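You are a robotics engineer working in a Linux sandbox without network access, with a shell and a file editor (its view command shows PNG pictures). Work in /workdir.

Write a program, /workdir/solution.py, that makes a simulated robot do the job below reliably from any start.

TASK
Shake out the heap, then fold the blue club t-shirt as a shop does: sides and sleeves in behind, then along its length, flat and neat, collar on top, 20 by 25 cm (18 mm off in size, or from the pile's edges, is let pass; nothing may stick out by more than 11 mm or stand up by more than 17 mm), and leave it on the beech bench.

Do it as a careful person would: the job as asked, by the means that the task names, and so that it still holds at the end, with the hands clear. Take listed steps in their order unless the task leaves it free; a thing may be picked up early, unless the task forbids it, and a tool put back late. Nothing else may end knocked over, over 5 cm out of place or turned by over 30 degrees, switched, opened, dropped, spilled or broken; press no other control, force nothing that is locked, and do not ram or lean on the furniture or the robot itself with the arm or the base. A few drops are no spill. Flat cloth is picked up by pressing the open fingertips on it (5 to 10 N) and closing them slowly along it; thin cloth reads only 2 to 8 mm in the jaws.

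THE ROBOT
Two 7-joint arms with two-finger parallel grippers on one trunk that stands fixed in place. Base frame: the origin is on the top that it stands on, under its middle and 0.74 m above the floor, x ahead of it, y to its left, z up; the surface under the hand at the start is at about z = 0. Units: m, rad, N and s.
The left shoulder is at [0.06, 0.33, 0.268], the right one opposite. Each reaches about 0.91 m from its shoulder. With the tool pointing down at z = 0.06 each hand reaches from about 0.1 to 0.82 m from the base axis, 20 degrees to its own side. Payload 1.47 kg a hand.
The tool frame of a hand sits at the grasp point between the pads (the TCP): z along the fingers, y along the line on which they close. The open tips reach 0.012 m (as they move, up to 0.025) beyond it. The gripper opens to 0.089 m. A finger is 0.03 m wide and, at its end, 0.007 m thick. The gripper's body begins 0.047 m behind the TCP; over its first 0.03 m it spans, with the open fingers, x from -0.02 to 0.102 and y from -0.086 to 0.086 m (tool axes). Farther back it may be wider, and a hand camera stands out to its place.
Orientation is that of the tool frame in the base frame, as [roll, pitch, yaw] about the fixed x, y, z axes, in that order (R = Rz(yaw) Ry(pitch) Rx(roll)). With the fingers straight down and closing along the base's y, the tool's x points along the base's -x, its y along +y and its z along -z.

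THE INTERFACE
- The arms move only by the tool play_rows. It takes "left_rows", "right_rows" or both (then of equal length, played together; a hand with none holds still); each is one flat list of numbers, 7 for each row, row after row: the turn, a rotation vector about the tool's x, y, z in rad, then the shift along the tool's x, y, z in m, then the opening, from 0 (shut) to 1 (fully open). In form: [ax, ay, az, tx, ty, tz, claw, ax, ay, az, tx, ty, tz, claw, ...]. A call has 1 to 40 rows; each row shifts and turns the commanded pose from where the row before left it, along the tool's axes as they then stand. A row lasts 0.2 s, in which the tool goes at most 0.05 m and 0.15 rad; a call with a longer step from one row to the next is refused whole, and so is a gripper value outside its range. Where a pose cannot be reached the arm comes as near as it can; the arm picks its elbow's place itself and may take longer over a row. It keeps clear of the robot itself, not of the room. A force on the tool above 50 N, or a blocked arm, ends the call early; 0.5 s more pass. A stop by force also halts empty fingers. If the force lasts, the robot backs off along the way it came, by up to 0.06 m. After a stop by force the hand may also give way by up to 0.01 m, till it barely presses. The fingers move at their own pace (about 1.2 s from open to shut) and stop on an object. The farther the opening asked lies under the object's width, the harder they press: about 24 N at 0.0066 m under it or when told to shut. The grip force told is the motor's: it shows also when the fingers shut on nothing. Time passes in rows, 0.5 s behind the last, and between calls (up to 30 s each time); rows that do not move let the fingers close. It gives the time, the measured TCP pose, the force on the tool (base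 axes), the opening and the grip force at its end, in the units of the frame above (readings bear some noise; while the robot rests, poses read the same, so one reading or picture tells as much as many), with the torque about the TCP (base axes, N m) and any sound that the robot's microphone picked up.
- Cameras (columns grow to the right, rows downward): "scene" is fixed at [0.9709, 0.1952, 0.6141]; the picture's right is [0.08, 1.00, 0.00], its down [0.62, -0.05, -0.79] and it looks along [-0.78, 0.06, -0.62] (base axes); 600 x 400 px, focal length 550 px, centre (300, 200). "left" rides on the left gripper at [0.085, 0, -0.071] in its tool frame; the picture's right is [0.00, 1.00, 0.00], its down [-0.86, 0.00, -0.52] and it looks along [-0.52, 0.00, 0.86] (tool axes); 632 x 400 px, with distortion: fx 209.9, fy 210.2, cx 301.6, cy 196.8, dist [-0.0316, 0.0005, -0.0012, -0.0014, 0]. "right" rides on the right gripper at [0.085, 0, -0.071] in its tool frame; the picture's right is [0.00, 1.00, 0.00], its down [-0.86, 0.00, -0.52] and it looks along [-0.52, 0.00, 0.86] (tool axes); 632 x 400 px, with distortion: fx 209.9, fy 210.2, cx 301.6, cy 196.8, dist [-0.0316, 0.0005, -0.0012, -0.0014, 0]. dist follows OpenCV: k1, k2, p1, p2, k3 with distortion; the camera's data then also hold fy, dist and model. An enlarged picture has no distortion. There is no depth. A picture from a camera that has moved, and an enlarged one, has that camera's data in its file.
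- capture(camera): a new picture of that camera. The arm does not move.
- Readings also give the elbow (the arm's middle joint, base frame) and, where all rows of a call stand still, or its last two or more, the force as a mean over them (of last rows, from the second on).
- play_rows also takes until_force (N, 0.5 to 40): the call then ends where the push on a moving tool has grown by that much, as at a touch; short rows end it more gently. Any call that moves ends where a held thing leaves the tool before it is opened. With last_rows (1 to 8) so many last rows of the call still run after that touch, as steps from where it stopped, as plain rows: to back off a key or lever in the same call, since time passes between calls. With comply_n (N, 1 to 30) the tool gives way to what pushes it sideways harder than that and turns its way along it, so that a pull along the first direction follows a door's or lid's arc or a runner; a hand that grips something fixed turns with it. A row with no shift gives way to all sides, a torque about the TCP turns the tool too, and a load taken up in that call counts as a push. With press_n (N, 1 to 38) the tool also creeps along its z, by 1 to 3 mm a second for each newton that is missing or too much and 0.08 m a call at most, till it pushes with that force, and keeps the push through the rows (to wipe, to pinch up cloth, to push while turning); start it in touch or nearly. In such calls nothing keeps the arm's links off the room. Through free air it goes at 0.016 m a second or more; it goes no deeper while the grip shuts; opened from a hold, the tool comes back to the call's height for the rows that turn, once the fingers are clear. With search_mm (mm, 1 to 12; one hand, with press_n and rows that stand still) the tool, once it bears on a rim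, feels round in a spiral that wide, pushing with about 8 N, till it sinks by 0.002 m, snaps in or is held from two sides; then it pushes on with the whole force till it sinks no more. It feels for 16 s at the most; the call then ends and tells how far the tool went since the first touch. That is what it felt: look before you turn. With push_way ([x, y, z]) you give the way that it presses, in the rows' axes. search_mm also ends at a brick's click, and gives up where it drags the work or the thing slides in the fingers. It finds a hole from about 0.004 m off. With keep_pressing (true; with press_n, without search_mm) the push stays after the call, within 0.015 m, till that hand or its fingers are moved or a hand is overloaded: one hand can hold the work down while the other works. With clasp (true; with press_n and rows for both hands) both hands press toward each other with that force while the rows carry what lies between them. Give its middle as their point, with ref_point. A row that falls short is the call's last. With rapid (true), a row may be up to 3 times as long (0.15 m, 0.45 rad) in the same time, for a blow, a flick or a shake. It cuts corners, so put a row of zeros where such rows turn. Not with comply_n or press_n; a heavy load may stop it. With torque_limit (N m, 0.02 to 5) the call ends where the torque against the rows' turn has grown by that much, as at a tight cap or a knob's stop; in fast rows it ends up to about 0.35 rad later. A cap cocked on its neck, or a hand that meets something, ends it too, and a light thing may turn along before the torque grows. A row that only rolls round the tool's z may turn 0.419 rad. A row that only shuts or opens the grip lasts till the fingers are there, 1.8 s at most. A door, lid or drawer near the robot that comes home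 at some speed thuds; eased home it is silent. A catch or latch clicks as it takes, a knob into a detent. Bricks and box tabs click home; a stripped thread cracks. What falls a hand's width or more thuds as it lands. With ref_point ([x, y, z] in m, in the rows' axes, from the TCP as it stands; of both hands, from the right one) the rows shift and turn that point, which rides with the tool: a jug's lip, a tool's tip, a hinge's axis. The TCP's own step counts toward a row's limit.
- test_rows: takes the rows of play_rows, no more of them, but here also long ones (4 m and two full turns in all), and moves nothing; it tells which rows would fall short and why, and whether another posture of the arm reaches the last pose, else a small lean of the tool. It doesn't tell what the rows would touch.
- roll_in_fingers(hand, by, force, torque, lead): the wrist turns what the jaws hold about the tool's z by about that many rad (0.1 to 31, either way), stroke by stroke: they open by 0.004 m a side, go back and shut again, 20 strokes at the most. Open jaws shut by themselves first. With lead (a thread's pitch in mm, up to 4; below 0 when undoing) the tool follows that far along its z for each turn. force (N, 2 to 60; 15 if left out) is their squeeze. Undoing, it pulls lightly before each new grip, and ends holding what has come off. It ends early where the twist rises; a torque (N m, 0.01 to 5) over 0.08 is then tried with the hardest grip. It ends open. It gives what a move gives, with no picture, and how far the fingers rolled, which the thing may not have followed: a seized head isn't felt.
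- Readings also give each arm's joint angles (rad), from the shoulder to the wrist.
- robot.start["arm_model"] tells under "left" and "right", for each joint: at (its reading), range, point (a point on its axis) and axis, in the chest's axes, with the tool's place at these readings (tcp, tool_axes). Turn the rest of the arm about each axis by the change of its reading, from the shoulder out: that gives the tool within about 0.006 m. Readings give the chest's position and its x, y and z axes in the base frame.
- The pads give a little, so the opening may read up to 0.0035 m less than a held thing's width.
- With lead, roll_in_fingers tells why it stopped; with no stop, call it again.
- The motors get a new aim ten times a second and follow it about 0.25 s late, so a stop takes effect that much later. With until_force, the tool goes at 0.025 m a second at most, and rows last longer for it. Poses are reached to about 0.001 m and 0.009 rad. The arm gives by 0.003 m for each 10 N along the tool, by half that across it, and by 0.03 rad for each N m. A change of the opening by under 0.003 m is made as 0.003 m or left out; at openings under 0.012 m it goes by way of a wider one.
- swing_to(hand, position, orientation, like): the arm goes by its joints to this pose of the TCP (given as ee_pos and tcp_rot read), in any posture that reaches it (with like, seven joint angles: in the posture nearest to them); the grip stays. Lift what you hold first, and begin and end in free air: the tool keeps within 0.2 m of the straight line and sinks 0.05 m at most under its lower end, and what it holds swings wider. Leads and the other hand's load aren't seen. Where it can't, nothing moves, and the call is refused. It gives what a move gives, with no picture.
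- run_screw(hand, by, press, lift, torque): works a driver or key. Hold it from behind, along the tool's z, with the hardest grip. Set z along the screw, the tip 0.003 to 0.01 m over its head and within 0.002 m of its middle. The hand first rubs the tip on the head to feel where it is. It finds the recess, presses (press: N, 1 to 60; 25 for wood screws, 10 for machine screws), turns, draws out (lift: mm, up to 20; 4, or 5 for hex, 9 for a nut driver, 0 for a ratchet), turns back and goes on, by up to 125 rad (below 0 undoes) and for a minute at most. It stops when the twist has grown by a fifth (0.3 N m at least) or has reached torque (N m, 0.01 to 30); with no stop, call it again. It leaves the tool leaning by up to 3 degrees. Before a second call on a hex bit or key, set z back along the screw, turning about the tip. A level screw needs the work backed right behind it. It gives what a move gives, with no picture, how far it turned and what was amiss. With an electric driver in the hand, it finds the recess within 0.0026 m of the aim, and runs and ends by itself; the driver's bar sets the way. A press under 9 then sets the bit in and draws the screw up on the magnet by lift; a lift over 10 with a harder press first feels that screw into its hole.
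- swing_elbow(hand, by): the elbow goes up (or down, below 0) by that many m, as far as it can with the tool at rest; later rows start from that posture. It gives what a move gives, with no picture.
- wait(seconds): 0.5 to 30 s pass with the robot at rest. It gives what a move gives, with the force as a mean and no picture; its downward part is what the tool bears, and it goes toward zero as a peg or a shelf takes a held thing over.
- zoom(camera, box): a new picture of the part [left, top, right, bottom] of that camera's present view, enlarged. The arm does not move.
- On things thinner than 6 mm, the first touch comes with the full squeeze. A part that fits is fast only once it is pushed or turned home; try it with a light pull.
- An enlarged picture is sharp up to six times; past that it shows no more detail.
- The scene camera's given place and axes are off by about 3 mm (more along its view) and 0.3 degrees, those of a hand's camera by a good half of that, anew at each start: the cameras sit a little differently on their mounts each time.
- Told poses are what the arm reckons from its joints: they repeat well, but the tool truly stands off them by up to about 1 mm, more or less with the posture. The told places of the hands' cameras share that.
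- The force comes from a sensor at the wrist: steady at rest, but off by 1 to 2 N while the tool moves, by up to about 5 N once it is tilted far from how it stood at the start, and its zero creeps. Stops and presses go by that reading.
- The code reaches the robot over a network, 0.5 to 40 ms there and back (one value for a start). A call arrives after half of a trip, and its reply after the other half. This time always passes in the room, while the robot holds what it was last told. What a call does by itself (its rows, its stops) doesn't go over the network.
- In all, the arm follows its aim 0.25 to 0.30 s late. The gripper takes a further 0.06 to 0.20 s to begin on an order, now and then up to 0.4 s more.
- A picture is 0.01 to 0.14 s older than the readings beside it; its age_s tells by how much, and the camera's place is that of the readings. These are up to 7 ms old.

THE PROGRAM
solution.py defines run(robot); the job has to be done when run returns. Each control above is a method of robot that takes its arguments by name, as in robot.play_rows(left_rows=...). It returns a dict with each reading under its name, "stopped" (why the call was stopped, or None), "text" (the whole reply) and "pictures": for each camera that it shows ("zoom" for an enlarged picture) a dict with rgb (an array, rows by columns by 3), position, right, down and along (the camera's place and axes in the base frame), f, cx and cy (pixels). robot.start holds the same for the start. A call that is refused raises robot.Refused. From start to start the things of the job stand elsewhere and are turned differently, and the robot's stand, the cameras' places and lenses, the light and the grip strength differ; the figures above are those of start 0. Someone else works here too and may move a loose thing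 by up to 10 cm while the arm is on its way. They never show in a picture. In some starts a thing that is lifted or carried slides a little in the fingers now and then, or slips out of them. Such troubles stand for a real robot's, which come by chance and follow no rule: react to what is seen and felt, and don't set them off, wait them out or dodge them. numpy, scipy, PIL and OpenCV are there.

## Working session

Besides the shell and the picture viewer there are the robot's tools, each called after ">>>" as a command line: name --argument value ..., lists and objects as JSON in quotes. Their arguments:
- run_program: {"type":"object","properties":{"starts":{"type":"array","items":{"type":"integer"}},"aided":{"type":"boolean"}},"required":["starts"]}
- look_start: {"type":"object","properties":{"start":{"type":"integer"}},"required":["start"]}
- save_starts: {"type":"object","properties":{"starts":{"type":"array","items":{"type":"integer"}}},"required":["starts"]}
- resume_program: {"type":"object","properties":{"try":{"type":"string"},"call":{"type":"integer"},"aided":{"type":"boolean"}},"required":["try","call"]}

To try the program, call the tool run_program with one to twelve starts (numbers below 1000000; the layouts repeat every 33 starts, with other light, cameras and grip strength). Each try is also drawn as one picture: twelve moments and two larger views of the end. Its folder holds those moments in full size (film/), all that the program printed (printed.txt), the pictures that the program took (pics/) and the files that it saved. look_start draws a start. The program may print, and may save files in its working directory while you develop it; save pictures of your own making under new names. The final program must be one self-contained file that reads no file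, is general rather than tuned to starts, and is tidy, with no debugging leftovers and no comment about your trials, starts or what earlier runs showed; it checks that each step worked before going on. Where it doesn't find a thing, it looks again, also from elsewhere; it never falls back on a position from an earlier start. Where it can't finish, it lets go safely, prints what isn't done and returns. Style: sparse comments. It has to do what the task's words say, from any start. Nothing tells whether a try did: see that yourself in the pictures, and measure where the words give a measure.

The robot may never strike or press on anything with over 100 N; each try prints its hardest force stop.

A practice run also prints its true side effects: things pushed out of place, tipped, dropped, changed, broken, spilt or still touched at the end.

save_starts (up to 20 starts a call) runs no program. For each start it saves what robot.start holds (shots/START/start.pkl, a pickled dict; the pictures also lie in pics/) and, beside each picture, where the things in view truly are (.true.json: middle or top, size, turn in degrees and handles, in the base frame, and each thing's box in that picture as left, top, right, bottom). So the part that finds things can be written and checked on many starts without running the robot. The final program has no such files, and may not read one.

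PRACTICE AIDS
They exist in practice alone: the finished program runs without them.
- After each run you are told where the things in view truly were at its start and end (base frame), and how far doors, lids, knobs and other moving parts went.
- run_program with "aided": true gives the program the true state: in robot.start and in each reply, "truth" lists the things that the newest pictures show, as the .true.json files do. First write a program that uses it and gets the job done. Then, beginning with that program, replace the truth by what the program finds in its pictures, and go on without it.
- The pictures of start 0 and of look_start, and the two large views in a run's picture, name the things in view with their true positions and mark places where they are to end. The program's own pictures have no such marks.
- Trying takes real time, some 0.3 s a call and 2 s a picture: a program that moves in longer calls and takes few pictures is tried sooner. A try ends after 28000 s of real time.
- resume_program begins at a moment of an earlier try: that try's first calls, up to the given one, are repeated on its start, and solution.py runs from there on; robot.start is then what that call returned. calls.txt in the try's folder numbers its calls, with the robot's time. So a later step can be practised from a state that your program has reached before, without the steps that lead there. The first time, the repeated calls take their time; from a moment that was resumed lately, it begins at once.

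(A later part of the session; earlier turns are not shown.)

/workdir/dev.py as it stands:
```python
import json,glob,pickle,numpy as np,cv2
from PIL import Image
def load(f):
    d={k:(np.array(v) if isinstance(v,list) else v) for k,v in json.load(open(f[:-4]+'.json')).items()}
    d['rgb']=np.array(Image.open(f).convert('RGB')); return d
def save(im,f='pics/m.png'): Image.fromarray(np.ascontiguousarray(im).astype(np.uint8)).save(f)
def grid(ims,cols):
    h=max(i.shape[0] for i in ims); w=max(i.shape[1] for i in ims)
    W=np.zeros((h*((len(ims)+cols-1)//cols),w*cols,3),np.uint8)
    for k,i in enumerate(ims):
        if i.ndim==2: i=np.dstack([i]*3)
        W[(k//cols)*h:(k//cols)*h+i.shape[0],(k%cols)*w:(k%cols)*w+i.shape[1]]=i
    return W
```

```bash
cd /workdir && for s in 1 4 28 2 10 3 7 11 9; do echo "=== $s"; grep -E "FIRST|STRIP|PILE|  hem|DID (first|second|half)|GOOD|fold line|expected|LOOK.*" runs/015_start$s/log.txt | grep -A1 -B0 -E "FIRST|STRIP|PILE|hem|DID|GOOD|expected" | cut -c1-330 | grep -v "^--" | sed -e "s/'own_corners.*//" ; done | head -230
```

```text
=== 1
[1787] DID first 322.9 {'nip': 0.022, 'lip': 0.006, 'wipe': 0.04, 'high': 0.008, 'loose': 0.4, 'wipe1': 0.025}
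[1803] LOOK 7 330.6 left area 0.136 [{}, {'top_z': 0.019, 
[1808]   expected 1.241 0.0 False
[1808] FIRST 0.926 0.004 [-0.09, -0.096] 0.008 [0.266, 0.364]
[1924] DID second 348.3 {'nip': 0.022, 'lip': 0.006, 'wipe': 0.04, 'high': 0, 'loose': 0.4, 'wipe1': 0.025}
[1940] LOOK 8 354.2 right area 0.099 [{}, {'top_z': 0.028, 
[1944]   expected 0.497 0.0 False
[1944] STRIP [0.209, 0.481] [0.004, 0.004, 0.006, 0.011] 0.989 [[-0.108, 0.11], [-0.105, 0.106], [-0.103, 0.104], [-0.101, 0.101], [-0.1, 0.103]]
[2068]   hem 0.72740275 -0.51067936 [0.026, 0.026, 0.028, 0.036, 0.041]
[2070]   hem 0.70809084 -0.45706594 [0.026, 0.027, 0.029, 0.034, 0.04]
[2168] DID half 377.7 {'nip': 0.04, 'lip': 0.006, 'wipe': 0.04, 'high': 0, 'loose': 0.2, 'wipe1': 0.04}
[2182] LOOK 9 385.5 left area 0.05 [{}, {'top_z': 0.039, 
[2186] PILE [0.218, 0.227] [0.004, 0.012, 0.001, 0.004] 1.002 260 88
[2419] LOOK 10 415.6 right area 0.05 [{}, {'top_z': 0.052, 
=== 4
[1858] DID first 348.9 {'nip': 0.03, 'lip': 0.006, 'wipe': 0.02, 'high': 0, 'loose': 0.4, 'wipe1': 0.04}
[1877] LOOK 7 356.6 left area 0.131 [{}, {'top_z': 0.024, 
[1881]   expected 1.028 0.0 False
[1881] FIRST 0.849 0.007 [-0.06, -0.096] 0.017 [0.277, 0.375]
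[2139] LOOK 8 393.9 right area 0.131 [{}, {'top_z': 0.021, 
[2406] DID first 427.5 {'nip': 0.022, 'lip': 0.006, 'wipe': 0.04, 'high': 0, 'loose': 0.2, 'wipe1': 0.025}
[2424] LOOK 9 436.0 left area 0.134 [{}, {'top_z': 0.027, 
[2428]   expected 1.149 0.0 False
[2428] FIRST 0.773 0.005 [-0.086, -0.081] 0.022 [0.279, 0.362]
[2606] DID second 452.8 {'nip': 0.04, 'lip': 0.006, 'wipe': 0.04, 'high': 0, 'loose': 0.4, 'wipe1': 0.025}
[2619] LOOK 10 458.4 right area 0.093 [{}, {'top_z': 0.039, 
[2623]   expected 0.455 0.0 False
[2623] STRIP [0.196, 0.48] [0.001, 0.007, 0.006, 0.011] 0.992 [[-0.096, 0.104], [-0.099, 0.097], [-0.099, 0.097], [-0.098, 0.096], [-0.094, 0.099]]
[2734]   hem 0.7252088 -0.5272937 [0.038, 0.038, 0.039, 0.045, 0.058]
[2735]   hem 0.7147156 -0.4899633 [0.041, 0.042, 0.043, 0.05, 0.051]
[2845] DID half 480.9 {'nip': 0.04, 'lip': 0.006, 'wipe': 0.04, 'high': 0.008, 'loose': 0.4, 'wipe1': 0.04}
[2859] LOOK 11 488.6 left area 0.048 [{}, {'top_z': 0.043, 
[2862] PILE [0.206, 0.237] [0.005, 0.002, 0.003, 0.002] 0.981 214 98
[2862] GOOD
[3082] LOOK 12 518.6 right area 0.06 [{}, {'top_z': 0.042, 
[4012] DID first 662.4 {'nip': 0.04, 'lip': 0.006, 'wipe': 0.04, 'high': 0.008, 'loose': 0.4, 'wipe1': 0.025}
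[4026] LOOK 16 670.1 left area 0.132 [{}, {'top_z': 0.02, 
[4030]   expected 1.205 0.0 False
[4030] FIRST 0.886 0.004 [-0.06, -0.106] 0.006 [0.267, 0.371]
[4257] LOOK 17 708.0 right area 0.136 [{}, {'top_z': 0.021, 
[4496] DID first 742.2 {'nip': 0.04, 'lip': 0.006, 'wipe': 0.02, 'high': 0.008, 'loose': 0.4, 'wipe1': 0.04}
[4509] LOOK 18 749.9 left area 0.138 [{}, {'top_z': 0.023, 
[4513]   expected 1.205 0.0 False
[4513] FIRST 0.844 0.005 [-0.099, -0.09] 0.014 [0.272, 0.366]
[4665] DID second 768.2 {'nip': 0.04, 'lip': 0.006, 'wipe': 0.04, 'high': 0, 'loose': 0.4, 'wipe1': 0.025}
[4678] LOOK 19 775.5 right area 0.092 [{}, {'top_z': 0.031, 
[4682]   expected 0.448 0.0 False
[4682] STRIP [0.194, 0.48] [0.002, 0.005, 0.01, 0.015] 0.985 [[-0.083, 0.098], [-0.096, 0.096], [-0.096, 0.096], [-0.098, 0.098], [-0.097, 0.107]]
[4790]   hem 0.6959393 -0.5414514 [0.022, 0.024, 0.024, 0.034, 0.04]
[4792]   hem 0.73069406 -0.49137542 [0.026, 0.027, 0.029, 0.039, 0.045]
[4864] DID half 798.4 {'nip': 0.04, 'lip': 0.006, 'wipe': 0.02, 'high': 0, 'loose': 0.2, 'wipe1': 0.025}
[4876] LOOK 20 806.0 left area 0.047 [{}, {'top_z': 0.045, 
[4879] PILE [0.204, 0.232] [0.002, 0.007, 0.002, 0.002] 0.985 258 87
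=== 28
[1366] DID first 237.5 {'nip': 0.022, 'lip': 0.006, 'wipe': 0.02, 'high': 0, 'loose': 0.4, 'wipe1': 0.025}
[1378] LOOK 6 243.2 left area 0.133 [{}, {'top_z': 0.024, 
[1382]   expected 1.157 0.0 False
[1382] FIRST 0.837 0.004 [-0.08, -0.092] 0.012 [0.269, 0.371]
[1501] DID second 259.6 {'nip': 0.04, 'lip': 0.006, 'wipe': 0.02, 'high': 0.008, 'loose': 0.4, 'wipe1': 0.04}
[1511] LOOK 7 264.7 right area 0.095 [{}, {'top_z': 0.03, 
[1515]   expected 0.469 0.0 False
[1515] STRIP [0.2, 0.478] [0.008, 0.011, 0.003, 0.014] 0.997 [[-0.105, 0.103], [-0.104, 0.1], [-0.098, 0.1], [-0.096, 0.1], [-0.098, 0.102]]
[1632]   hem 0.8079275 -0.47242266 [0.026, 0.028, 0.029, 0.036, 0.049]
[1635]   hem 0.8573546 -0.38631558 [0.023, 0.025, 0.025, 0.032, 0.044]
[1770] LOOK 8 292.8 left area 0.051 [{}, {'top_z': 0.043, 
[1774]   expected 0.376 0.0 True
[1774] STRIP [0.217, 0.239] [0.002, 0.008, 0.001, 0.002] 0.985 [[-0.109, 0.101], [-0.111, 0.11], [-0.105, 0.109]]
[1774]   fold line 0.0 [0.0, 0.0]
=== 2
[4684] DID first 773.8 {'nip': 0.022, 'lip': 0.006, 'wipe': 0.04, 'high': 0, 'loose': 0.4, 'wipe1': 0.025}
[4696] LOOK 15 781.7 right area 0.136 [{}, {'top_z': 0.022, 
[4733]   expected 1.221 0.0 False
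[4733] FIRST 0.884 0.001 [-0.09, -0.102] 0.006 [0.262, 0.37]
[4837] DID second 818.7 {'nip': 0.03, 'lip': 0.006, 'wipe': 0.02, 'high': 0, 'loose': 0.2, 'wipe1': 0.025}
[4846] LOOK 16 824.9 left area 0.096 [{}, {'top_z': 0.034, 
[4850]   expected 0.461 0.0 False
[4850] STRIP [0.202, 0.476] [0.001, 0.006, 0.003, 0.012] 0.993 [[-0.1, 0.094], [-0.1, 0.102], [-0.102, 0.104], [-0.101, 0.101], [-0.102, 0.101]]
[4894] LOOK 17 842.9 left area 0.095 [{}, {'top_z': 0.034, 
[4898]   expected 0.456 0.0 False
[4898] STRIP [0.203, 0.475] [0.003, 0.005, 0.002, 0.013] 0.99 [[-0.1, 0.094], [-0.1, 0.102], [-0.102, 0.104], [-0.102, 0.101], [-0.104, 0.102]]
[4957]   hem 0.6022891 -0.49626243 [0.032, 0.033, 0.033, 0.043, 0.046]
[4958]   hem 0.0 0.0 [-0.08, -0.08, -0.026, 0.028, 0.037]
[5000] DID half 862.2 {'nip': 0.04, 'lip': 0.006, 'wipe': 0.04, 'high': 0.008, 'loose': 0.2, 'wipe1': 0.04}
[5009] LOOK 18 867.7 right area 0.046 [{}, {'top_z': 0.052, 
[5012] PILE [0.202, 0.233] [0.002, 0.01, 0.003, 0.001] 0.989 207 64
=== 10
[3536] DID first 657.8 {'nip': 0.022, 'lip': 0.006, 'wipe': 0.02, 'high': 0.008, 'loose': 0.2, 'wipe1': 0.04}
[3549] LOOK 13 665.4 left area 0.136 [{}, {'top_z': 0.019, 
[3553]   expected 1.241 0.0 False
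[3553] FIRST 0.884 0.007 [-0.084, -0.097] 0.006 [0.267, 0.37]
[3627] LOOK 14 696.0 left area 0.135 [{}, {'top_z': 0.021, 
[3664]   expected 1.194 0.0 False
[3664] FIRST 0.888 0.006 [-0.078, -0.1] 0.006 [0.256, 0.371]
[3783] DID second 740.5 {'nip': 0.04, 'lip': 0.006, 'wipe': 0.02, 'high': 0.008, 'loose': 0.4, 'wipe1': 0.04}
[3794] LOOK 15 747.4 right area 0.097 [{}, {'top_z': 0.031, 
[3826]   expected 0.5 0.0 False
[3826] STRIP [0.201, 0.48] [0.016, 0.004, 0.013, 0.012] 1.012 [[-0.117, 0.113], [-0.102, 0.1], [-0.1, 0.097], [-0.1, 0.099], [-0.1, 0.105]]
[3917]   hem 0.6827895 -0.51170695 [0.027, 0.027, 0.028, 0.028, 0.03]
[3919]   hem 0.6719723 -0.5168106 [0.028, 0.029, 0.029, 0.03, 0.032]
[3995] DID half 785.1 {'nip': 0.03, 'lip': 0.006, 'wipe': 0.02, 'high': 0, 'loose': 0.4, 'wipe1': 0.04}
[4005] LOOK 16 790.9 right area 0.05 [{}, {'top_z': 0.042, 
[4038] PILE [0.209, 0.236] [0.005, 0.007, 0.01, 0.001] 1.006 260 85
[4038] GOOD
=== 3
[2406] DID first 585.8 {'nip': 0.04, 'lip': 0.006, 'wipe': 0.02, 'high': 0, 'loose': 0.2, 'wipe1': 0.04}
[2420] LOOK 8 594.0 right area 0.133 [{}, {'top_z': 0.022, 
[2455]   expected 1.191 0.0 False
[2455] FIRST 0.815 0.006 [-0.083, -0.087] 0.013 [0.269, 0.365]
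[2603] DID second 629.9 {'nip': 0.03, 'lip': 0.006, 'wipe': 0.02, 'high': 0.008, 'loose': 0.4, 'wipe1': 0.04}
[2613] LOOK 9 634.4 left area 0.097 [{}, {'top_z': 0.034, 
[2617]   expected 0.471 0.0 False
[2617] STRIP [0.204, 0.477] [0.008, 0.005, 0.001, 0.012] 0.993 [[-0.103, 0.097], [-0.1, 0.102], [-0.101, 0.103], [-0.103, 0.099], [-0.11, 0.102]]
[2717]   hem 0.59168583 -0.58145505 [0.023, 0.023, 0.026, 0.033, 0.047]
[2719]   hem 0.0 0.0 [-0.08, -0.08, -0.08, 0.022, 0.034]
[2793] DID half 654.6 {'nip': 0.04, 'lip': 0.006, 'wipe': 0.04, 'high': 0.008, 'loose': 0.4, 'wipe1': 0.04}
[2803] LOOK 10 660.6 right area 0.049 [{}, {'top_z': 0.053, 
[2807] PILE [0.214, 0.236] [0.004, 0.005, 0.002, 0.004] 0.976 229 64
[2807] GOOD
[3029] LOOK 11 691.9 right area 0.058 [{}, {'top_z': 0.053, 
=== 7
[3767] DID first 678.2 {'nip': 0.022, 'lip': 0.006, 'wipe': 0.04, 'high': 0.008, 'loose': 0.4, 'wipe1': 0.025}
[3779] LOOK 13 685.8 right area 0.133 [{}, {'top_z': 0.023, 
[3783]   expected 1.208 0.0 False
[3783] FIRST 0.889 0.004 [-0.088, -0.083] 0.009 [0.272, 0.368]
[3842] LOOK 14 706.1 right area 0.132 [{}, {'top_z': 0.023, 
[3846]   expected 1.187 0.0 False
[3846] FIRST 0.886 0.004 [-0.084, -0.086] 0.004 [0.26, 0.37]
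[3961] DID second 723.2 {'nip': 0.03, 'lip': 0.006, 'wipe': 0.04, 'high': 0, 'loose': 0.4, 'wipe1': 0.025}
[3969] LOOK 15 728.7 right area 0.091 [{}, {'top_z': 0.036, 
[3972]   expected 0.421 0.0 False
[3972] STRIP [0.196, 0.482] [0.002, 0.003, 0.003, 0.011] 0.963 [[-0.083, 0.099], [-0.094, 0.097], [-0.099, 0.096], [-0.099, 0.099], [-0.097, 0.101]]
[4241] LOOK 16 770.1 left area 0.125 [{}, {'top_z': 0.029, 
[4504] DID first 812.7 {'nip': 0.03, 'lip': 0.006, 'wipe': 0.04, 'high': 0, 'loose': 0.2, 'wipe1': 0.025}
[4517] LOOK 17 820.5 right area 0.129 [{}, {'top_z': 0.02, 
[4520]   expected 1.183 0.0 False
[4520] FIRST 0.864 0.005 [-0.054, -0.103] 0.008 [0.268, 0.37]
[4781] LOOK 18 869.5 right area 0.137 [{}, {'top_z': 0.022, 
=== 11
[2981] DID first 624.7 {'nip': 0.04, 'lip': 0.006, 'wipe': 0.04, 'high': 0, 'loose': 0.2, 'wipe1': 0.025}
[2993] LOOK 11 631.8 right area 0.133 [{}, {'top_z': 0.024, 
[2997]   expected 1.2 0.0 False
[2997] FIRST 0.816 0.008 [-0.096, -0.079] 0.011 [0.267, 0.364]
[3095] DID second 649.2 {'nip': 0.03, 'lip': 0.006, 'wipe': 0.02, 'high': 0.008, 'loose': 0.2, 'wipe1': 0.025}
[3109] LOOK 12 656.2 right area 0.096 [{}, {'top_z': 0.029, 
[3113]   expected 0.476 0.0 False
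[3113] STRIP [0.204, 0.476] [0.002, 0.007, 0.009, 0.015] 0.987 [[-0.102, 0.11], [-0.103, 0.102], [-0.102, 0.097], [-0.097, 0.1], [-0.096, 0.105]]
[3133] LOOK 13 670.2 right area 0.096 [{}, {'top_z': 0.029, 
[3137]   expected 0.477 0.0 False
[3137] STRIP [0.204, 0.476] [0.002, 0.007, 0.01, 0.015] 0.988 [[-0.102, 0.111], [-0.104, 0.102], [-0.102, 0.097], [-0.097, 0.101], [-0.096, 0.106]]
[3160] LOOK 14 686.4 right area 0.096 [{}, {'top_z': 0.029, 
[3164]   expected 0.476 0.0 False
[3164] STRIP [0.204, 0.476] [0.002, 0.007, 0.01, 0.015] 0.986 [[-0.102, 0.111], [-0.104, 0.102], [-0.102, 0.097], [-0.097, 0.1], [-0.096, 0.105]]
[3186] LOOK 15 700.7 right area 0.096 [{}, {'top_z': 0.029, 
[3190]   expected 0.479 0.0 False
[3190] STRIP [0.204, 0.476] [0.002, 0.007, 0.009, 0.015] 0.986 [[-0.102, 0.111], [-0.104, 0.102], [-0.102, 0.097], [-0.097, 0.101], [-0.096, 0.105]]
[3214] LOOK 16 715.8 right area 0.096 [{}, {'top_z': 0.029, 
[3218]   expected 0.478 0.0 False
[3218] STRIP [0.204, 0.476] [0.002, 0.007, 0.01, 0.015] 0.986 [[-0.102, 0.111], [-0.104, 0.102], [-0.102, 0.097], [-0.097, 0.101], [-0.096, 0.105]]
[3247] LOOK 17 731.9 right area 0.096 [{}, {'top_z': 0.029, 
[3251]   expected 0.477 0.0 False
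[3251] STRIP [0.204, 0.476] [0.002, 0.007, 0.01, 0.015] 0.987 [[-0.102, 0.111], [-0.104, 0.102], [-0.102, 0.097], [-0.097, 0.101], [-0.096, 0.106]]
[3277] LOOK 18 747.8 right area 0.096 [{}, {'top_z': 0.029, 
[3281]   expected 0.476 0.0 False
[3281] STRIP [0.204, 0.476] [0.002, 0.007, 0.01, 0.015] 0.987 [[-0.102, 0.111], [-0.104, 0.102], [-0.102, 0.097], [-0.097, 0.101], [-0.096, 0.106]]
[3306] LOOK 19 762.1 right area 0.096 [{}, {'top_z': 0.029, 
[3311]   expected 0.476 0.0 False
[3311] STRIP [0.204, 0.476] [0.002, 0.006, 0.01, 0.015] 0.987 [[-0.102, 0.111], [-0.104, 0.102], [-0.102, 0.097], [-0.097, 0.101], [-0.096, 0.106]]
[3333] LOOK 20 776.5 right area 0.096 [{}, {'top_z': 0.029, 
[3337]   expected 0.478 0.0 False
[3337] STRIP [0.204, 0.476] [0.002, 0.007, 0.009, 0.015] 0.988 [[-0.103, 0.111], [-0.104, 0.101], [-0.102, 0.096], [-0.097, 0.1], [-0.096, 0.105]]
[3359] LOOK 21 792.3 right area 0.096 [{}, {'top_z': 0.029, 
[3363]   expected 0.477 0.0 False
[3363] STRIP [0.204, 0.476] [0.002, 0.006, 0.009, 0.015] 0.986 [[-0.102, 0.111], [-0.104, 0.102], [-0.102, 0.097], [-0.097, 0.101], [-0.096, 0.106]]
[3388] LOOK 22 807.9 right area 0.096 [{}, {'top_z': 0.029, 
[3392]   expected 0.476 0.0 False
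[3392] STRIP [0.204, 0.476] [0.002, 0.007, 0.01, 0.015] 0.988 [[-0.102, 0.111], [-0.104, 0.102], [-0.102, 0.097], [-0.097, 0.101], [-0.097, 0.105]]
[3411] LOOK 23 821.4 right area 0.096 [{}, {'top_z': 0.029, 
[3415]   expected 0.477 0.0 False
[3415] STRIP [0.204, 0.476] [0.002, 0.007, 0.01, 0.015] 0.987 [[-0.102, 0.111], [-0.104, 0.102], [-0.102, 0.097], [-0.097, 0.101], [-0.096, 0.106]]
[3435] LOOK 24 835.4 right area 0.096 [{}, {'top_z': 0.029, 
[3439]   expected 0.478 0.0 False
[3439] STRIP [0.204, 0.476] [0.002, 0.007, 0.009, 0.015] 0.988 [[-0.103, 0.111], [-0.104, 0.101], [-0.102, 0.097], [-0.097, 0.1], [-0.096, 0.105]]
[3459] LOOK 25 849.6 right area 0.096 [{}, {'top_z': 0.029, 
[3462]   expected 0.477 0.0 False
[3462] STRIP [0.204, 0.476] [0.002, 0.006, 0.01, 0.015] 0.987 [[-0.102, 0.111], [-0.104, 0.102], [-0.102, 0.097], [-0.096, 0.101], [-0.096, 0.106]]
[3483] LOOK 26 865.4 right area 0.096 [{}, {'top_z': 0.029, 
[3486]   expected 0.477 0.0 False
[3486] STRIP [0.204, 0.475] [0.002, 0.007, 0.01, 0.015] 0.988 [[-0.102, 0.111], [-0.104, 0.102], [-0.102, 0.097], [-0.097, 0.101], [-0.096, 0.106]]
[3595]   hem 0.83610994 -0.40497378 [0.032, 0.033, 0.033, 0.043, 0.052]
[3597]   hem 0.80136305 -0.46010047 [0.035, 0.035, 0.035, 0.044, 0.051]
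[3731] LOOK 27 895.9 right area 0.05 [{}, {'top_z': 0.052, 
[3734]   expected 0.201 0.0 True
[3734] STRIP [0.214, 0.24] [0.002, 0.003, 0.006, 0.005] 0.98 [[-0.109, 0.107], [-0.107, 0.113], [-0.106, 0.101]]
[3734]   fold line 0.0 [0.0, 0.0]
=== 9
[3446] DID first 491.9 {'nip': 0.03, 'lip': 0.006, 'wipe': 0.02, 'high': 0.008, 'loose': 0.2, 'wipe1': 0.04}
[3458] LOOK 13 497.8 left area 0.133 [{}, {'top_z': 0.024, 
[3462]   expected 1.146 0.0 False
[3462] FIRST 0.819 0.004 [-0.104, -0.072] 0.013 [0.268, 0.357]
[3564] DID second 516.7 {'nip': 0.022, 'lip': 0.006, 'wipe': 0.04, 'high': 0.008, 'loose': 0.4, 'wipe1': 0.025}
[3576] LOOK 14 524.4 left area 0.096 [{}, {'top_z': 0.047, 
[3579]   expected 0.467 0.0 False
[3579] STRIP [0.204, 0.474] [0.009, 0.007, 0.008, 0.013] 0.997 [[-0.109, 0.11], [-0.104, 0.105], [-0.1, 0.1], [-0.099, 0.097], [-0.103, 0.101]]
[3636] LOOK 15 542.8 left area 0.096 [{}, {'top_z': 0.046, 
[3640]   expected 0.45 0.0 False
[3640] STRIP [0.205, 0.472] [0.008, 0.008, 0.007, 0.013] 0.992 [[-0.11, 0.109], [-0.104, 0.105], [-0.101, 0.101], [-0.1, 0.099], [-0.104, 0.101]]
[4031] LOOK 16 584.0 left area 0.068 [{}, {'top_z': 0.048, 
[4035]   expected 0.063 0.004 False
[4035] STRIP [0.172, 0.486] [0.015, 0.011, 0.021, 0.002] 0.807 [[-0.046, 0.1], [-0.089, 0.088], [-0.101, 0.084], [-0.091, 0.061], [-0.075, 0.012]]
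[4291] LOOK 17 626.5 left area 0.087 [{}, {'top_z': 0.038, 
```

```bash
cd /workdir && cat t_seq.py t_big.py lib.py; ls runs/015_start4 runs/015_start4/pics | head -80; cat runs/015_start10/printed.txt | tail
```

```text
from t_looks import *
import re
def ops(d):
    out={}; cur=None
    for l in open(d+'/log.txt'):
        m=re.search(r'LOOK (\d+)',l)
        if m: cur=int(m.group(1)); out[cur]=''
        m=re.search(r'DID (\w+)',l)
        if m: out[cur]+=m.group(1)
        if 'TROUBLE' in l and cur: out[cur]+='!'
        m=re.search(r'  tee ([-\d.]+) (\w+)',l)
        if m: out[cur]+='%.2f%s '%(float(m.group(1)),m.group(2)[0])
    return out
def cached(f,px):
    c=f[:-4]+'_%d.png'%px
    if os.path.exists(c): return cv2.imread(c)[...,::-1].copy()
    im=view(f,px); cv2.imwrite(c,im[...,::-1]); return im
if __name__=='__main__':
    px=int(sys.argv[1]); cols=int(sys.argv[2]); first=int(sys.argv[3]); ims=[]
    for d in sys.argv[4:]:
        o=ops(d); row=[]
        for f in sorted(glob.glob(d+'/look??.pkl'))[first:]:
            im=cached(f,px); cv2.putText(im,o.get(int(f[-6:-4]),''),(2,px-5),0,.45,(255,255,0),1); row.append(im)
        ims+=row+[row[0]*0]*(-len(row)%cols)
    save(grid(ims,cols))
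from t_looks import *
px=int(sys.argv[1]); span=float(sys.argv[2]); cols=int(sys.argv[3])
fs=[a if a.endswith('.pkl') else 'runs/%s_start%s/look%02d.pkl'%(*a.split(':')[:2],int(a.split(':')[2])) for a in sys.argv[4:]]
save(grid([view(f,px,span) for f in fs],cols))
from dev import *
import sys,time,os
SRC=''.join(open(f'src/{f}.py').read() for f in ('a_base','b_see','b_tee','c_plan','c_hold','d_ops','e_main'))
exec(SRC.replace('open("log.txt", "a")','open("/tmp/log.txt","w")').replace('open(f"look','open(f"/tmp/look'))
def survey_pics(d,n=4): return [load(f) for f in [f for f in sorted(glob.glob(d+'/pics/*.png')) if not f.split('/')[-1].startswith('000') and 'zoom' not in f and 'scene' not in f][:n]]
def shirt(T): return ([t for t in T or [] if "t-shirt" in t["name"]] or [None])[0]
def getshape(f):
    whole,tiles,T=pickle.load(open(f,'rb'))[:3]
    return Shape(whole,tiles),shirt(T)
def canvas(s,px,span=0.72):
    mid=(s.outline.min(0)+s.outline.max(0))/2
    g=Grid(mid-span/2,mid+span/2,span/px)
    i=s.grid.index(g.points()).astype(np.float32); k=span/px/s.grid.cell
    im=cv2.remap(cv2.GaussianBlur(s.rgb,(0,0),max(k/3,.3)),i[...,1],i[...,0],cv2.INTER_LINEAR,borderValue=(90,90,90))
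    im=np.ascontiguousarray(np.clip((im/255)**0.7*255,0,255).astype(np.uint8)[::-1,::-1])
    return im,lambda p: tuple(int(x) for x in (np.array(g.shape)-1-g.index(np.array(p[:2])))[::-1])
runs/015_start4:
calls.txt
film
film.png
log.txt
look01.pkl
look02.pkl
look02_125.png
look03.pkl
look03_125.png
look04.pkl
look04_125.png
look05.pkl
look05_125.png
look06.pkl
look06_125.png
look07.pkl
look07_125.png
look08.pkl
look08_125.png
look09.pkl
look09_125.png
look10.pkl
look10_125.png
look11.pkl
look11_125.png
look12.pkl
look12_125.png
look13.pkl
look13_125.png
look14.pkl
look14_125.png
look15.pkl
look15_125.png
look16.pkl
look16_125.png
look17.pkl
look17_125.png
look18.pkl
look18_125.png
look19.pkl
look19_125.png
look20.pkl
look20_125.png
pics
printed.txt
solution.py

runs/015_start4/pics:
000_left.json
000_left.png
000_right.json
000_right.png
000_scene.json
000_scene.png
004_left.json
004_left.png
005_right.json
005_right.png
008_left.json
008_left.png
009_right.json
009_right.png
013_left.json
013_left.png
014_right.json
014_right.png
018_left.json
018_left.png
019_zoom.json
019_zoom.png
020_right.json
020_right.png
038_right.json
038_right.png
039_zoom.json
039_zoom.png
040_zoom.json
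040_zoom.png
041_left.json
```

```bash
cd /workdir && python t_big.py 380 0.36 4 015:1:9 015:4:11 015:4:20 015:28:8 015:2:18 015:10:16 015:3:10 015:11:27 && python - <<'E'
import pickle
for s,l in ((1,9),(4,11),(28,8),(2,18),(10,16),(3,10)):
    T=pickle.load(open(f'/workdir/runs/015_start{s}/look{l:02d}.pkl','rb'))[2]
    print([t for t in T if 'shirt' in t['name']])
E
```

```text
[{'name': 'blue club t-shirt', 'centre': [0.444, -0.069, 0.012], 'corners': [[0.318, 0.045, 0.004], [0.32, -0.178, 0.008], [0.553, -0.173, 0.019], [0.542, 0.029, 0.021]], 'top_z': 0.039, 'own_corners': [[0.325, -0.097, 0.012], [0.319, 0.012, 0.014], [0.433, -0.099, 0.008], [0.406, -0.017, 0.015]], 'lies_open': 0.28, 'neck': [0.348, -0.078, 0.008]}]
[{'name': 'blue club t-shirt', 'centre': [0.439, -0.069, 0.014], 'corners': [[0.315, 0.028, 0.015], [0.308, -0.175, 0.006], [0.54, -0.167, 0.015], [0.54, 0.025, 0.02]], 'top_z': 0.043, 'own_corners': [[0.312, -0.113, 0.007], [0.315, 0.02, 0.007], [0.455, -0.016, 0.005], [0.429, -0.02, 0.015]], 'lies_open': 0.26, 'neck': [0.334, -0.072, 0.006]}]
[{'name': 'blue club t-shirt', 'centre': [0.409, 0.183, 0.013], 'corners': [[0.559, 0.263, 0.002], [0.362, 0.334, 0.005], [0.278, 0.128, 0.015], [0.464, 0.057, 0.019]], 'top_z': 0.043, 'own_corners': [[0.436, 0.319, 0.024], [0.536, 0.268, 0.034], [0.442, 0.181, 0.005], [0.453, 0.159, 0.014]], 'lies_open': 0.29, 'neck': [0.421, 0.254, 0.025]}, {'name': 'shirt tub', 'centre': [0.284, -0.268, 0.043], 'size': [0.3, 0.23, 0.085], 'yaw': 8.0, 'tilt': 0, 'foot_top_z': [0.0, 0.085]}]
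[{'name': 'blue club t-shirt', 'centre': [0.322, -0.253, 0.015], 'corners': [[0.338, -0.12, 0.01], [0.174, -0.239, 0.016], [0.321, -0.413, 0.011], [0.472, -0.288, 0.007]], 'top_z': 0.052, 'own_corners': [[0.429, -0.317, 0.024], [0.377, -0.361, 0.009], [0.366, -0.229, 0.016], [0.312, -0.26, 0.006]], 'lies_open': 0.26, 'neck': [0.359, -0.312, 0.022]}]
[{'name': 'blue club t-shirt', 'centre': [0.38, -0.093, 0.012], 'corners': [[0.385, 0.054, 0.019], [0.237, -0.084, 0.019], [0.376, -0.258, 0.008], [0.544, -0.109, 0.002]], 'top_z': 0.042, 'own_corners': [[0.489, -0.168, 0.01], [0.377, -0.251, 0.002], [0.368, -0.11, 0.005], [0.357, -0.144, 0.011]], 'lies_open': 0.28, 'neck': [0.453, -0.17, 0.006]}]
[{'name': 'blue club t-shirt', 'centre': [0.282, -0.24, 0.012], 'corners': [[0.334, -0.111, 0.011], [0.146, -0.188, 0.012], [0.252, -0.399, 0.004], [0.428, -0.306, 0.002]], 'top_z': 0.053, 'own_corners': [[0.393, -0.317, 0.023], [0.325, -0.359, 0.01], [0.329, -0.218, 0.015], [0.289, -0.258, 0.012]], 'lies_open': 0.28, 'neck': [0.295, -0.289, 0.028]}]
```

View /workdir/pics/m.png

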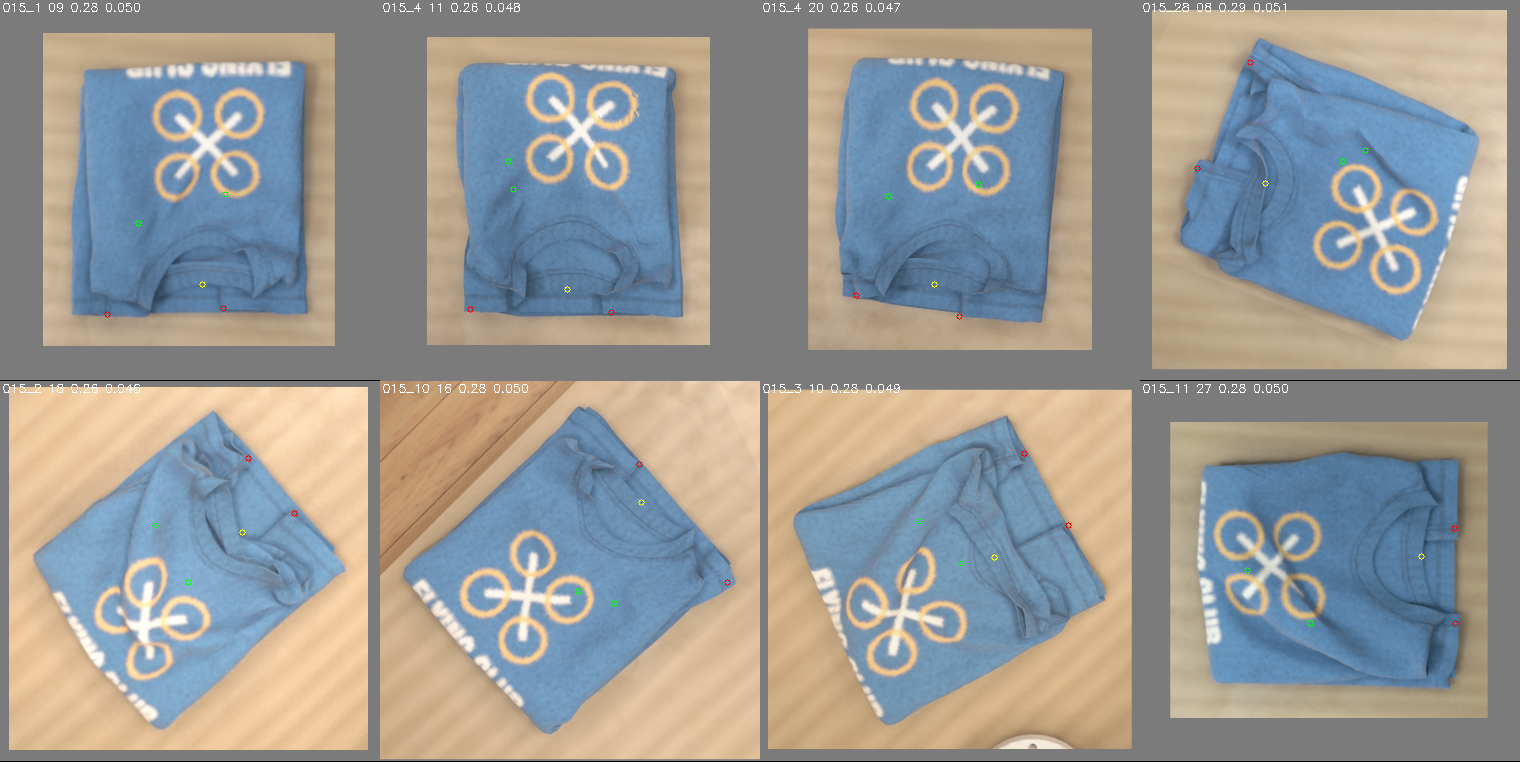

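```bash
cd /workdir && cat mont.py dev.py | head -60; for s in 1 10; do ls runs/015_start$s/pics/*.png | xargs -n1 basename | tr '\n' ' '; echo; done; grep -n -A32 "STRIP" runs/015_start1/log.txt | cut -c1-420 | head -40
```

```text
import sys,glob
from PIL import Image,ImageDraw
def mont(files,out,cols=4,w=474):
    ims=[Image.open(f).convert('RGB') for f in files]
    h=int(w*max(i.height/i.width for i in ims))
    W=Image.new('RGB',(cols*w,h*((len(ims)+cols-1)//cols)))
    for k,(f,i) in enumerate(zip(files,ims)):
        i=i.resize((w,int(w*i.height/i.width)),Image.LANCZOS); ImageDraw.Draw(i).text((3,3),f.replace('runs/','').replace('pics/','')[-34:],fill=(255,255,0))
        W.paste(i,((k%cols)*w,(k//cols)*h))
    W.save(out)
if __name__=='__main__':
    fs=[f for a in sys.argv[4:] for f in sorted(glob.glob(a))]
    mont(fs,sys.argv[1],int(sys.argv[2]),int(sys.argv[3]))
import json,glob,pickle,numpy as np,cv2
from PIL import Image
def load(f):
    d={k:(np.array(v) if isinstance(v,list) else v) for k,v in json.load(open(f[:-4]+'.json')).items()}
    d['rgb']=np.array(Image.open(f).convert('RGB')); return d
def save(im,f='pics/m.png'): Image.fromarray(np.ascontiguousarray(im).astype(np.uint8)).save(f)
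def grid(ims,cols):
    h=max(i.shape[0] for i in ims); w=max(i.shape[1] for i in ims)
    W=np.zeros((h*((len(ims)+cols-1)//cols),w*cols,3),np.uint8)
    for k,i in enumerate(ims):
        if i.ndim==2: i=np.dstack([i]*3)
        W[(k//cols)*h:(k//cols)*h+i.shape[0],(k%cols)*w:(k%cols)*w+i.shape[1]]=i
    return W
000_left.png 000_right.png 000_scene.png 004_left.png 005_right.png 008_left.png 009_right.png 013_left.png 014_right.png 018_left.png 019_zoom.png 020_right.png 038_left.png 039_zoom.png 040_zoom.png 041_right.png 054_scene.png 062_right.png 063_zoom.png 064_zoom.png 065_zoom.png 066_zoom.png 067_zoom.png 068_zoom.png 069_left.png 082_scene.png 092_right.png 093_zoom.png 094_zoom.png 095_zoom.png 096_zoom.png 097_zoom.png 098_zoom.png 099_left.png 110_scene.png 112_scene.png 113_left.png 114_right.png 123_right.png 124_zoom.png 125_zoom.png 126_zoom.png 127_zoom.png 128_zoom.png 129_zoom.png 130_left.png 190_scene.png 199_right.png 200_zoom.png 201_zoom.png 202_zoom.png 203_zoom.png 204_zoom.png 205_zoom.png 206_left.png 216_scene.png 218_scene.png 219_left.png 220_right.png 225_left.png 226_zoom.png 227_zoom.png 228_zoom.png 229_zoom.png 230_zoom.png 231_zoom.png 232_right.png 233_scene.png 234_zoom.png 241_left.png 242_right.png 244_scene.png 245_left.png 246_right.png 251_right.png 252_zoom.png 253_zoom.png 254_zoom.png 255_zoom.png 256_zoom.png 257_zoom.png 258_left.png 259_scene.png 260_zoom.png 267_left.png 268_right.png 270_scene.png 271_left.png 272_right.png 274_scene.png 275_left.png 276_right.png 281_left.png 282_zoom.png 283_zoom.png 284_right.png 285_scene.png 286_zoom.png 300_right.png 301_zoom.png 302_left.png 316_right.png 317_zoom.png 318_zoom.png 319_zoom.png 320_zoom.png 321_left.png 332_scene.png 338_right.png 340_right.png 341_zoom.png 342_zoom.png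 343_zoom.png 344_zoom.png 345_left.png 356_scene.png 362_right.png 363_zoom.png 364_zoom.png 365_zoom.png 366_zoom.png 367_zoom.png 368_zoom.png 369_left.png 380_scene.png 386_left.png 387_zoom.png 388_zoom.png 389_zoom.png 390_zoom.png 391_zoom.png 392_zoom.png 393_right.png 442_left.png 443_zoom.png 444_zoom.png 445_right.png 455_scene.png 461_right.png 462_zoom.png 463_zoom.png 464_zoom.png 465_zoom.png 466_left.png 477_scene.png 483_right.png 484_zoom.png 485_zoom.png 486_zoom.png 487_zoom.png 488_zoom.png 489_zoom.png 490_left.png 501_scene.png 507_right.png 508_zoom.png 509_zoom.png 510_zoom.png 511_zoom.png 512_zoom.png 513_zoom.png 514_left.png 525_scene.png 533_right.png 534_zoom.png 535_zoom.png 536_zoom.png 537_zoom.png 538_zoom.png 539_zoom.png 540_left.png 
000_left.png 000_right.png 000_scene.png 004_left.png 005_right.png 008_left.png 009_right.png 013_left.png 014_right.png 020_left.png 021_right.png 033_left.png 034_right.png 037_left.png 038_right.png 042_left.png 043_right.png 047_right.png 048_zoom.png 049_left.png 053_left.png 054_right.png 057_left.png 058_right.png 062_left.png 063_right.png 081_right.png 082_zoom.png 083_zoom.png 084_left.png 096_scene.png 104_right.png 105_zoom.png 106_zoom.png 107_zoom.png 108_zoom.png 109_left.png 112_left.png 113_right.png 116_left.png 117_right.png 121_left.png 122_right.png 154_right.png 155_zoom.png 156_zoom.png 157_zoom.png 158_zoom.png 159_left.png 163_left.png 164_right.png 167_left.png 168_right.png 171_left.png 172_right.png 184_scene.png 190_right.png 191_zoom.png 192_zoom.png 193_zoom.png 194_zoom.png 195_left.png 207_scene.png 213_left.png 214_zoom.png 215_zoom.png 216_zoom.png 218_zoom.png 219_zoom.png 220_zoom.png 221_right.png 251_right.png 252_zoom.png 253_zoom.png 254_zoom.png 255_zoom.png 256_left.png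 260_left.png 261_right.png 264_left.png 265_right.png 268_left.png 269_right.png 280_scene.png 286_right.png 287_zoom.png 288_zoom.png 289_zoom.png 290_zoom.png 291_left.png 294_left.png 295_right.png 299_left.png 300_right.png 303_left.png 304_right.png 318_right.png 319_zoom.png 320_zoom.png 321_zoom.png 322_zoom.png 323_left.png 334_scene.png 340_right.png 341_zoom.png 342_zoom.png 343_zoom.png 344_zoom.png 345_left.png 348_left.png 349_right.png 352_left.png 353_right.png 356_left.png 357_right.png 368_scene.png 374_right.png 375_zoom.png 376_zoom.png 377_zoom.png 378_zoom.png 379_left.png 382_left.png 383_right.png 386_left.png 387_right.png 390_left.png 391_right.png 402_scene.png 408_left.png 409_zoom.png 410_zoom.png 411_zoom.png 412_right.png 422_scene.png 424_scene.png 425_left.png 426_right.png 431_left.png 432_zoom.png 433_zoom.png 434_zoom.png 435_zoom.png 436_zoom.png 437_zoom.png 438_right.png 439_scene.png 440_zoom.png 460_left.png 461_zoom.png 462_zoom.png 463_zoom.png 464_zoom.png 465_zoom.png 466_zoom.png 467_right.png 470_left.png 471_right.png 475_left.png 476_right.png 479_left.png 480_right.png 481_scene.png 482_zoom.png 498_left.png 499_right.png 501_scene.png 502_left.png 503_right.png 508_right.png 509_zoom.png 510_zoom.png 511_left.png 514_left.png 515_right.png 518_left.png 519_right.png 522_left.png 523_right.png 524_scene.png 525_zoom.png 532_left.png 533_right.png 535_scene.png 536_left.png 537_right.png 539_scene.png 540_left.png 541_right.png 546_right.png 547_zoom.png 548_zoom.png 549_left.png 552_left.png 553_right.png 556_left.png 557_right.png 560_left.png 561_right.png 562_scene.png 563_zoom.png 566_left.png 567_right.png 570_left.png 571_right.png 574_left.png 575_right.png 580_left.png 581_right.png 590_left.png 591_right.png 594_left.png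 595_right.png 598_left.png 599_right.png 603_left.png 604_right.png 607_left.png 608_right.png 611_left.png 612_right.png 
218:[1944] STRIP [0.209, 0.481] [0.004, 0.004, 0.006, 0.011] 0.989 [[-0.108, 0.11], [-0.105, 0.106], [-0.103, 0.104], [-0.101, 0.101], [-0.1, 0.103]]
219-[1944]   try half 0.002 [0.662, 0.001, 0.008, -1.598, -0.0, -0.0, 0.449] [0.411, 0.008, 0.024, -1.598, -0.0, -0.0, 0.0] [0.662, -0.162, 0.008, -1.598, -0.0, -0.0, 0.449] [0.411, -0.155, 0.024, -1.598, -0.0, -0.0, 0.0]
220-[1948]    swing 358.4 l [0.663, 0.089, 0.16, 1.545, -0.001, 0.003, 1.0] [0.4, 0.7, -0.0, 1.2, 0.0, 1.3, 1.9] 
221-[1952]    swing 361.1 r [0.663, -0.251, 0.16, -1.599, -0.001, 0.0, 1.0] [0.1, 0.5, -0.0, 1.5, 0.0, 1.2, 1.7] 
222-[1954]    play 362.7 1 {} l [0.662, 0.089, 0.16] 0.04 [0.5, -0.4, -0.2] [0.4, 0.7, -0.0, 1.2, 0.0, 1.3, 1.9] 0.27 r [0.662, -0.251, 0.159] 0.04 [-1.0, 0.0, 0.0] [0.1, 0.5, -0.0, 1.5, 0.0, 1.2, 1.7] 0.25 
223-[1970]    play 365.2 5 {} l [0.662, 0.0, 0.009] 0.04 [0.3, -0.5, -0.1] [0.5, 1.0, -0.0, 1.1, 0.0, 1.1, 2.0] 0.3 r [0.663, -0.163, 0.009] 0.04 [-0.6, -0.1, -0.2] [0.3, 0.8, -0.0, 1.5, 0.0, 0.9, 1.9] 0.29 
224-[2002]    play 367.2 7 {'press_n': 7} l [0.646, -0.0, 0.005] 0.009 [1.4, -0.7, 6.8] [0.5, 0.9, -0.0, 1.2, 0.0, 1.0, 2.0] 0.29 r [0.646, -0.161, 0.004] 0.006 [0.2, -0.3, 7.1] [0.3, 0.7, -0.0, 1.6, 0.0, 0.8, 1.9] 0.28 
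225-[2065]    play 371.2 13 {} l [0.595, 0.003, 0.178] 0.005 [0.3, -0.9, 0.0] [0.6, 0.6, -0.0, 1.3, 0.0, 1.3, 2.1] 0.23 r [0.595, -0.161, 0.181] 0.003 [-0.8, 0.6, -0.2] [0.3, 0.3, -0.0, 1.7, 0.0, 1.1, 1.9] 0.2 
226-[2068]   hem 0.72740275 -0.51067936 [0.026, 0.026, 0.028, 0.036, 0.041]
227-[2070]   hem 0.70809084 -0.45706594 [0.026, 0.027, 0.029, 0.034, 0.04]
228-[2128]    play 375.2 12 {} l [0.382, 0.008, 0.025] 0.005 [0.9, -1.3, 0.8] [0.7, 0.3, 0.1, 2.3, -0.0, 0.6, 2.3] 0.15 r [0.382, -0.153, 0.024] 0.003 [-0.8, 0.8, 0.8] [0.4, 0.0, 0.1, 2.6, 0.0, 0.5, 2.1] 0.11 
229-[2168]    play 377.7 9 {} l [0.34, 0.099, 0.16] 0.044 [0.2, -0.7, -0.4] [0.7, -0.3, 0.0, 2.5, 0.0, 1.0, 2.2] 0.03 r [0.341, -0.241, 0.159] 0.045 [-1.1, -0.2, 0.0] [0.3, -0.4, -0.0, 2.5, -0.0, 1.2, 1.9] -0.01 
230-[2168] DID half 377.7 {'nip': 0.04, 'lip': 0.006, 'wipe': 0.04, 'high': 0, 'loose': 0.2, 'wipe1': 0.04}
231-[2172]    swing 380.6 r [0.41, -0.419, 0.329, -0.249, 0.003, 0.003, 0.5] [-0.2, -0.4, -0.0, 2.1, 0.0, 1.5, 0.0] 
232-[2177]    swing 383.9 l [0.338, -0.046, 0.51, -0.934, 0.149, -0.207, 0.5] [0.9, -0.1, 0.0, 1.3, 0.0, 1.7, -0.0] 
233-[2179]    play 385.5 1 {} r [0.409, -0.419, 0.33] 0.089 [-0.7, -0.1, -0.4] [-0.2, -0.4, -0.0, 2.1, 0.0, 1.5, 0.0] -0.0 l [0.339, -0.045, 0.51] 0.089 [-0.1, -0.2, 0.0] [0.9, -0.1, 0.0, 1.3, 0.0, 1.7, -0.0] 0.08 
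234-[2182] LOOK 9 385.5 left area 0.05 [{}, {'top_z': 0.039, 'own_corners': [[0.325, -0.097, 0.012], [0.319, 0.012, 0.014], [0.433, -0.099, 0.008], [0.406, -0.017, 0.015]], 'lies_open': 0.28, 'neck': [0.348, -0.078, 0.008]}, {'top_z': 0.09, 'own_corners': [[0.316, -0.569, 0.001], [0.233, -0.475, 0.01], [0.296, -0.512, 0.09], [0.411, -0.677, 0.001]], 'lies_open': 0.19}]
235-[2183]   tub check 0.27513945 0.21503581 [-0.34, 0.064]
236-[2186] PILE [0.218, 0.227] [0.004, 0.012, 0.001, 0.004] 1.002 260 88
237-[2186]     planned ('cone', 'left') 6.5 0.002
238-[2187]     planned ('cone', 'right') 6.5 0.0
239-[2187]   option ('cone', 'right') 6.5 0.0 [0.54, -0.164] None
240-[2187]   try cone 0.0 [0.46, 0.135] [-0.0, -1.0] [1.0, -0.0]
241-[2192]    swing 390.7 l [0.284, 0.612, 0.33, 0.9, 0.0, -0.003, 1.0] [-0.9, -0.4, -0.0, 2.1, -0.0, 1.5, 0.0] 
242-[2195]    swing 392.6 r [0.54, -0.163, 0.16, -0.531, -0.002, 0.001, 1.0] [0.3, 0.2, 0.0, 2.0, -0.0, 1.0, 0.9] 
243-[2196]    play 394.0 1 {} r [0.54, -0.163, 0.16] 0.045 [-0.7, 0.0, -0.1] [0.3, 0.2, 0.0, 2.0, -0.0, 1.0, 0.9] 0.16 
244-[2203]    play 395.4 4 {} r [0.54, -0.164, 0.009] 0.045 [-1.5, 0.2, 0.8] [0.3, 0.4, 0.0, 2.1, -0.0, 0.6, 0.9] 0.22 
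245-[2232]    play 397.5 5 {'press_n': 7} r [0.537, -0.159, 0.007] 0.004 [0.7, 0.9, 6.8] [0.3, 0.4, 0.0, 2.1, -0.0, 0.6, 0.9] 0.22 
246-[2299]    play 402.0 18 {'rapid': True} r [0.459, -0.214, 0.585] 0.004 [-0.9, 0.1, -0.8] [0.2, -0.1, 0.1, 1.1, 0.0, 1.8, 1.8] 0.07 
247-[2375]    play 406.6 20 {'rapid': True} r [0.461, 0.138, 0.017] 0.004 [-1.3, -0.9, 2.5] [0.6, 0.7, 0.3, 1.6, -0.3, 0.9, 2.6] 0.24 
248-[2407]    play 409.1 5 {} r [0.461, 0.137, 0.159] 0.044 [-0.9, 0.1, 0.1] [0.6, 0.6, 0.3, 1.4, -0.2, 1.2, 2.5] 0.21 
249-[2407] DID cone 409.1 
250-[2411]    swing 410.6 l [0.409, 0.418, 0.33, 0.25, 0.001, 0.004, 1.0] [-0.2, -0.4, -0.0, 2.1, -0.0, 1.5, 0.0] 
```

```bash
cd /workdir && P=runs/015_start1/pics; python mont.py pics/m.png 3 600 $P/234_zoom.png $P/241_left.png $P/242_right.png $P/244_scene.png $P/245_left.png $P/260_zoom.png $P/267_left.png $P/270_scene.png $P/271_left.png $P/274_scene.png $P/275_left.png $P/286_zoom.png
```

```text
(no output)
```

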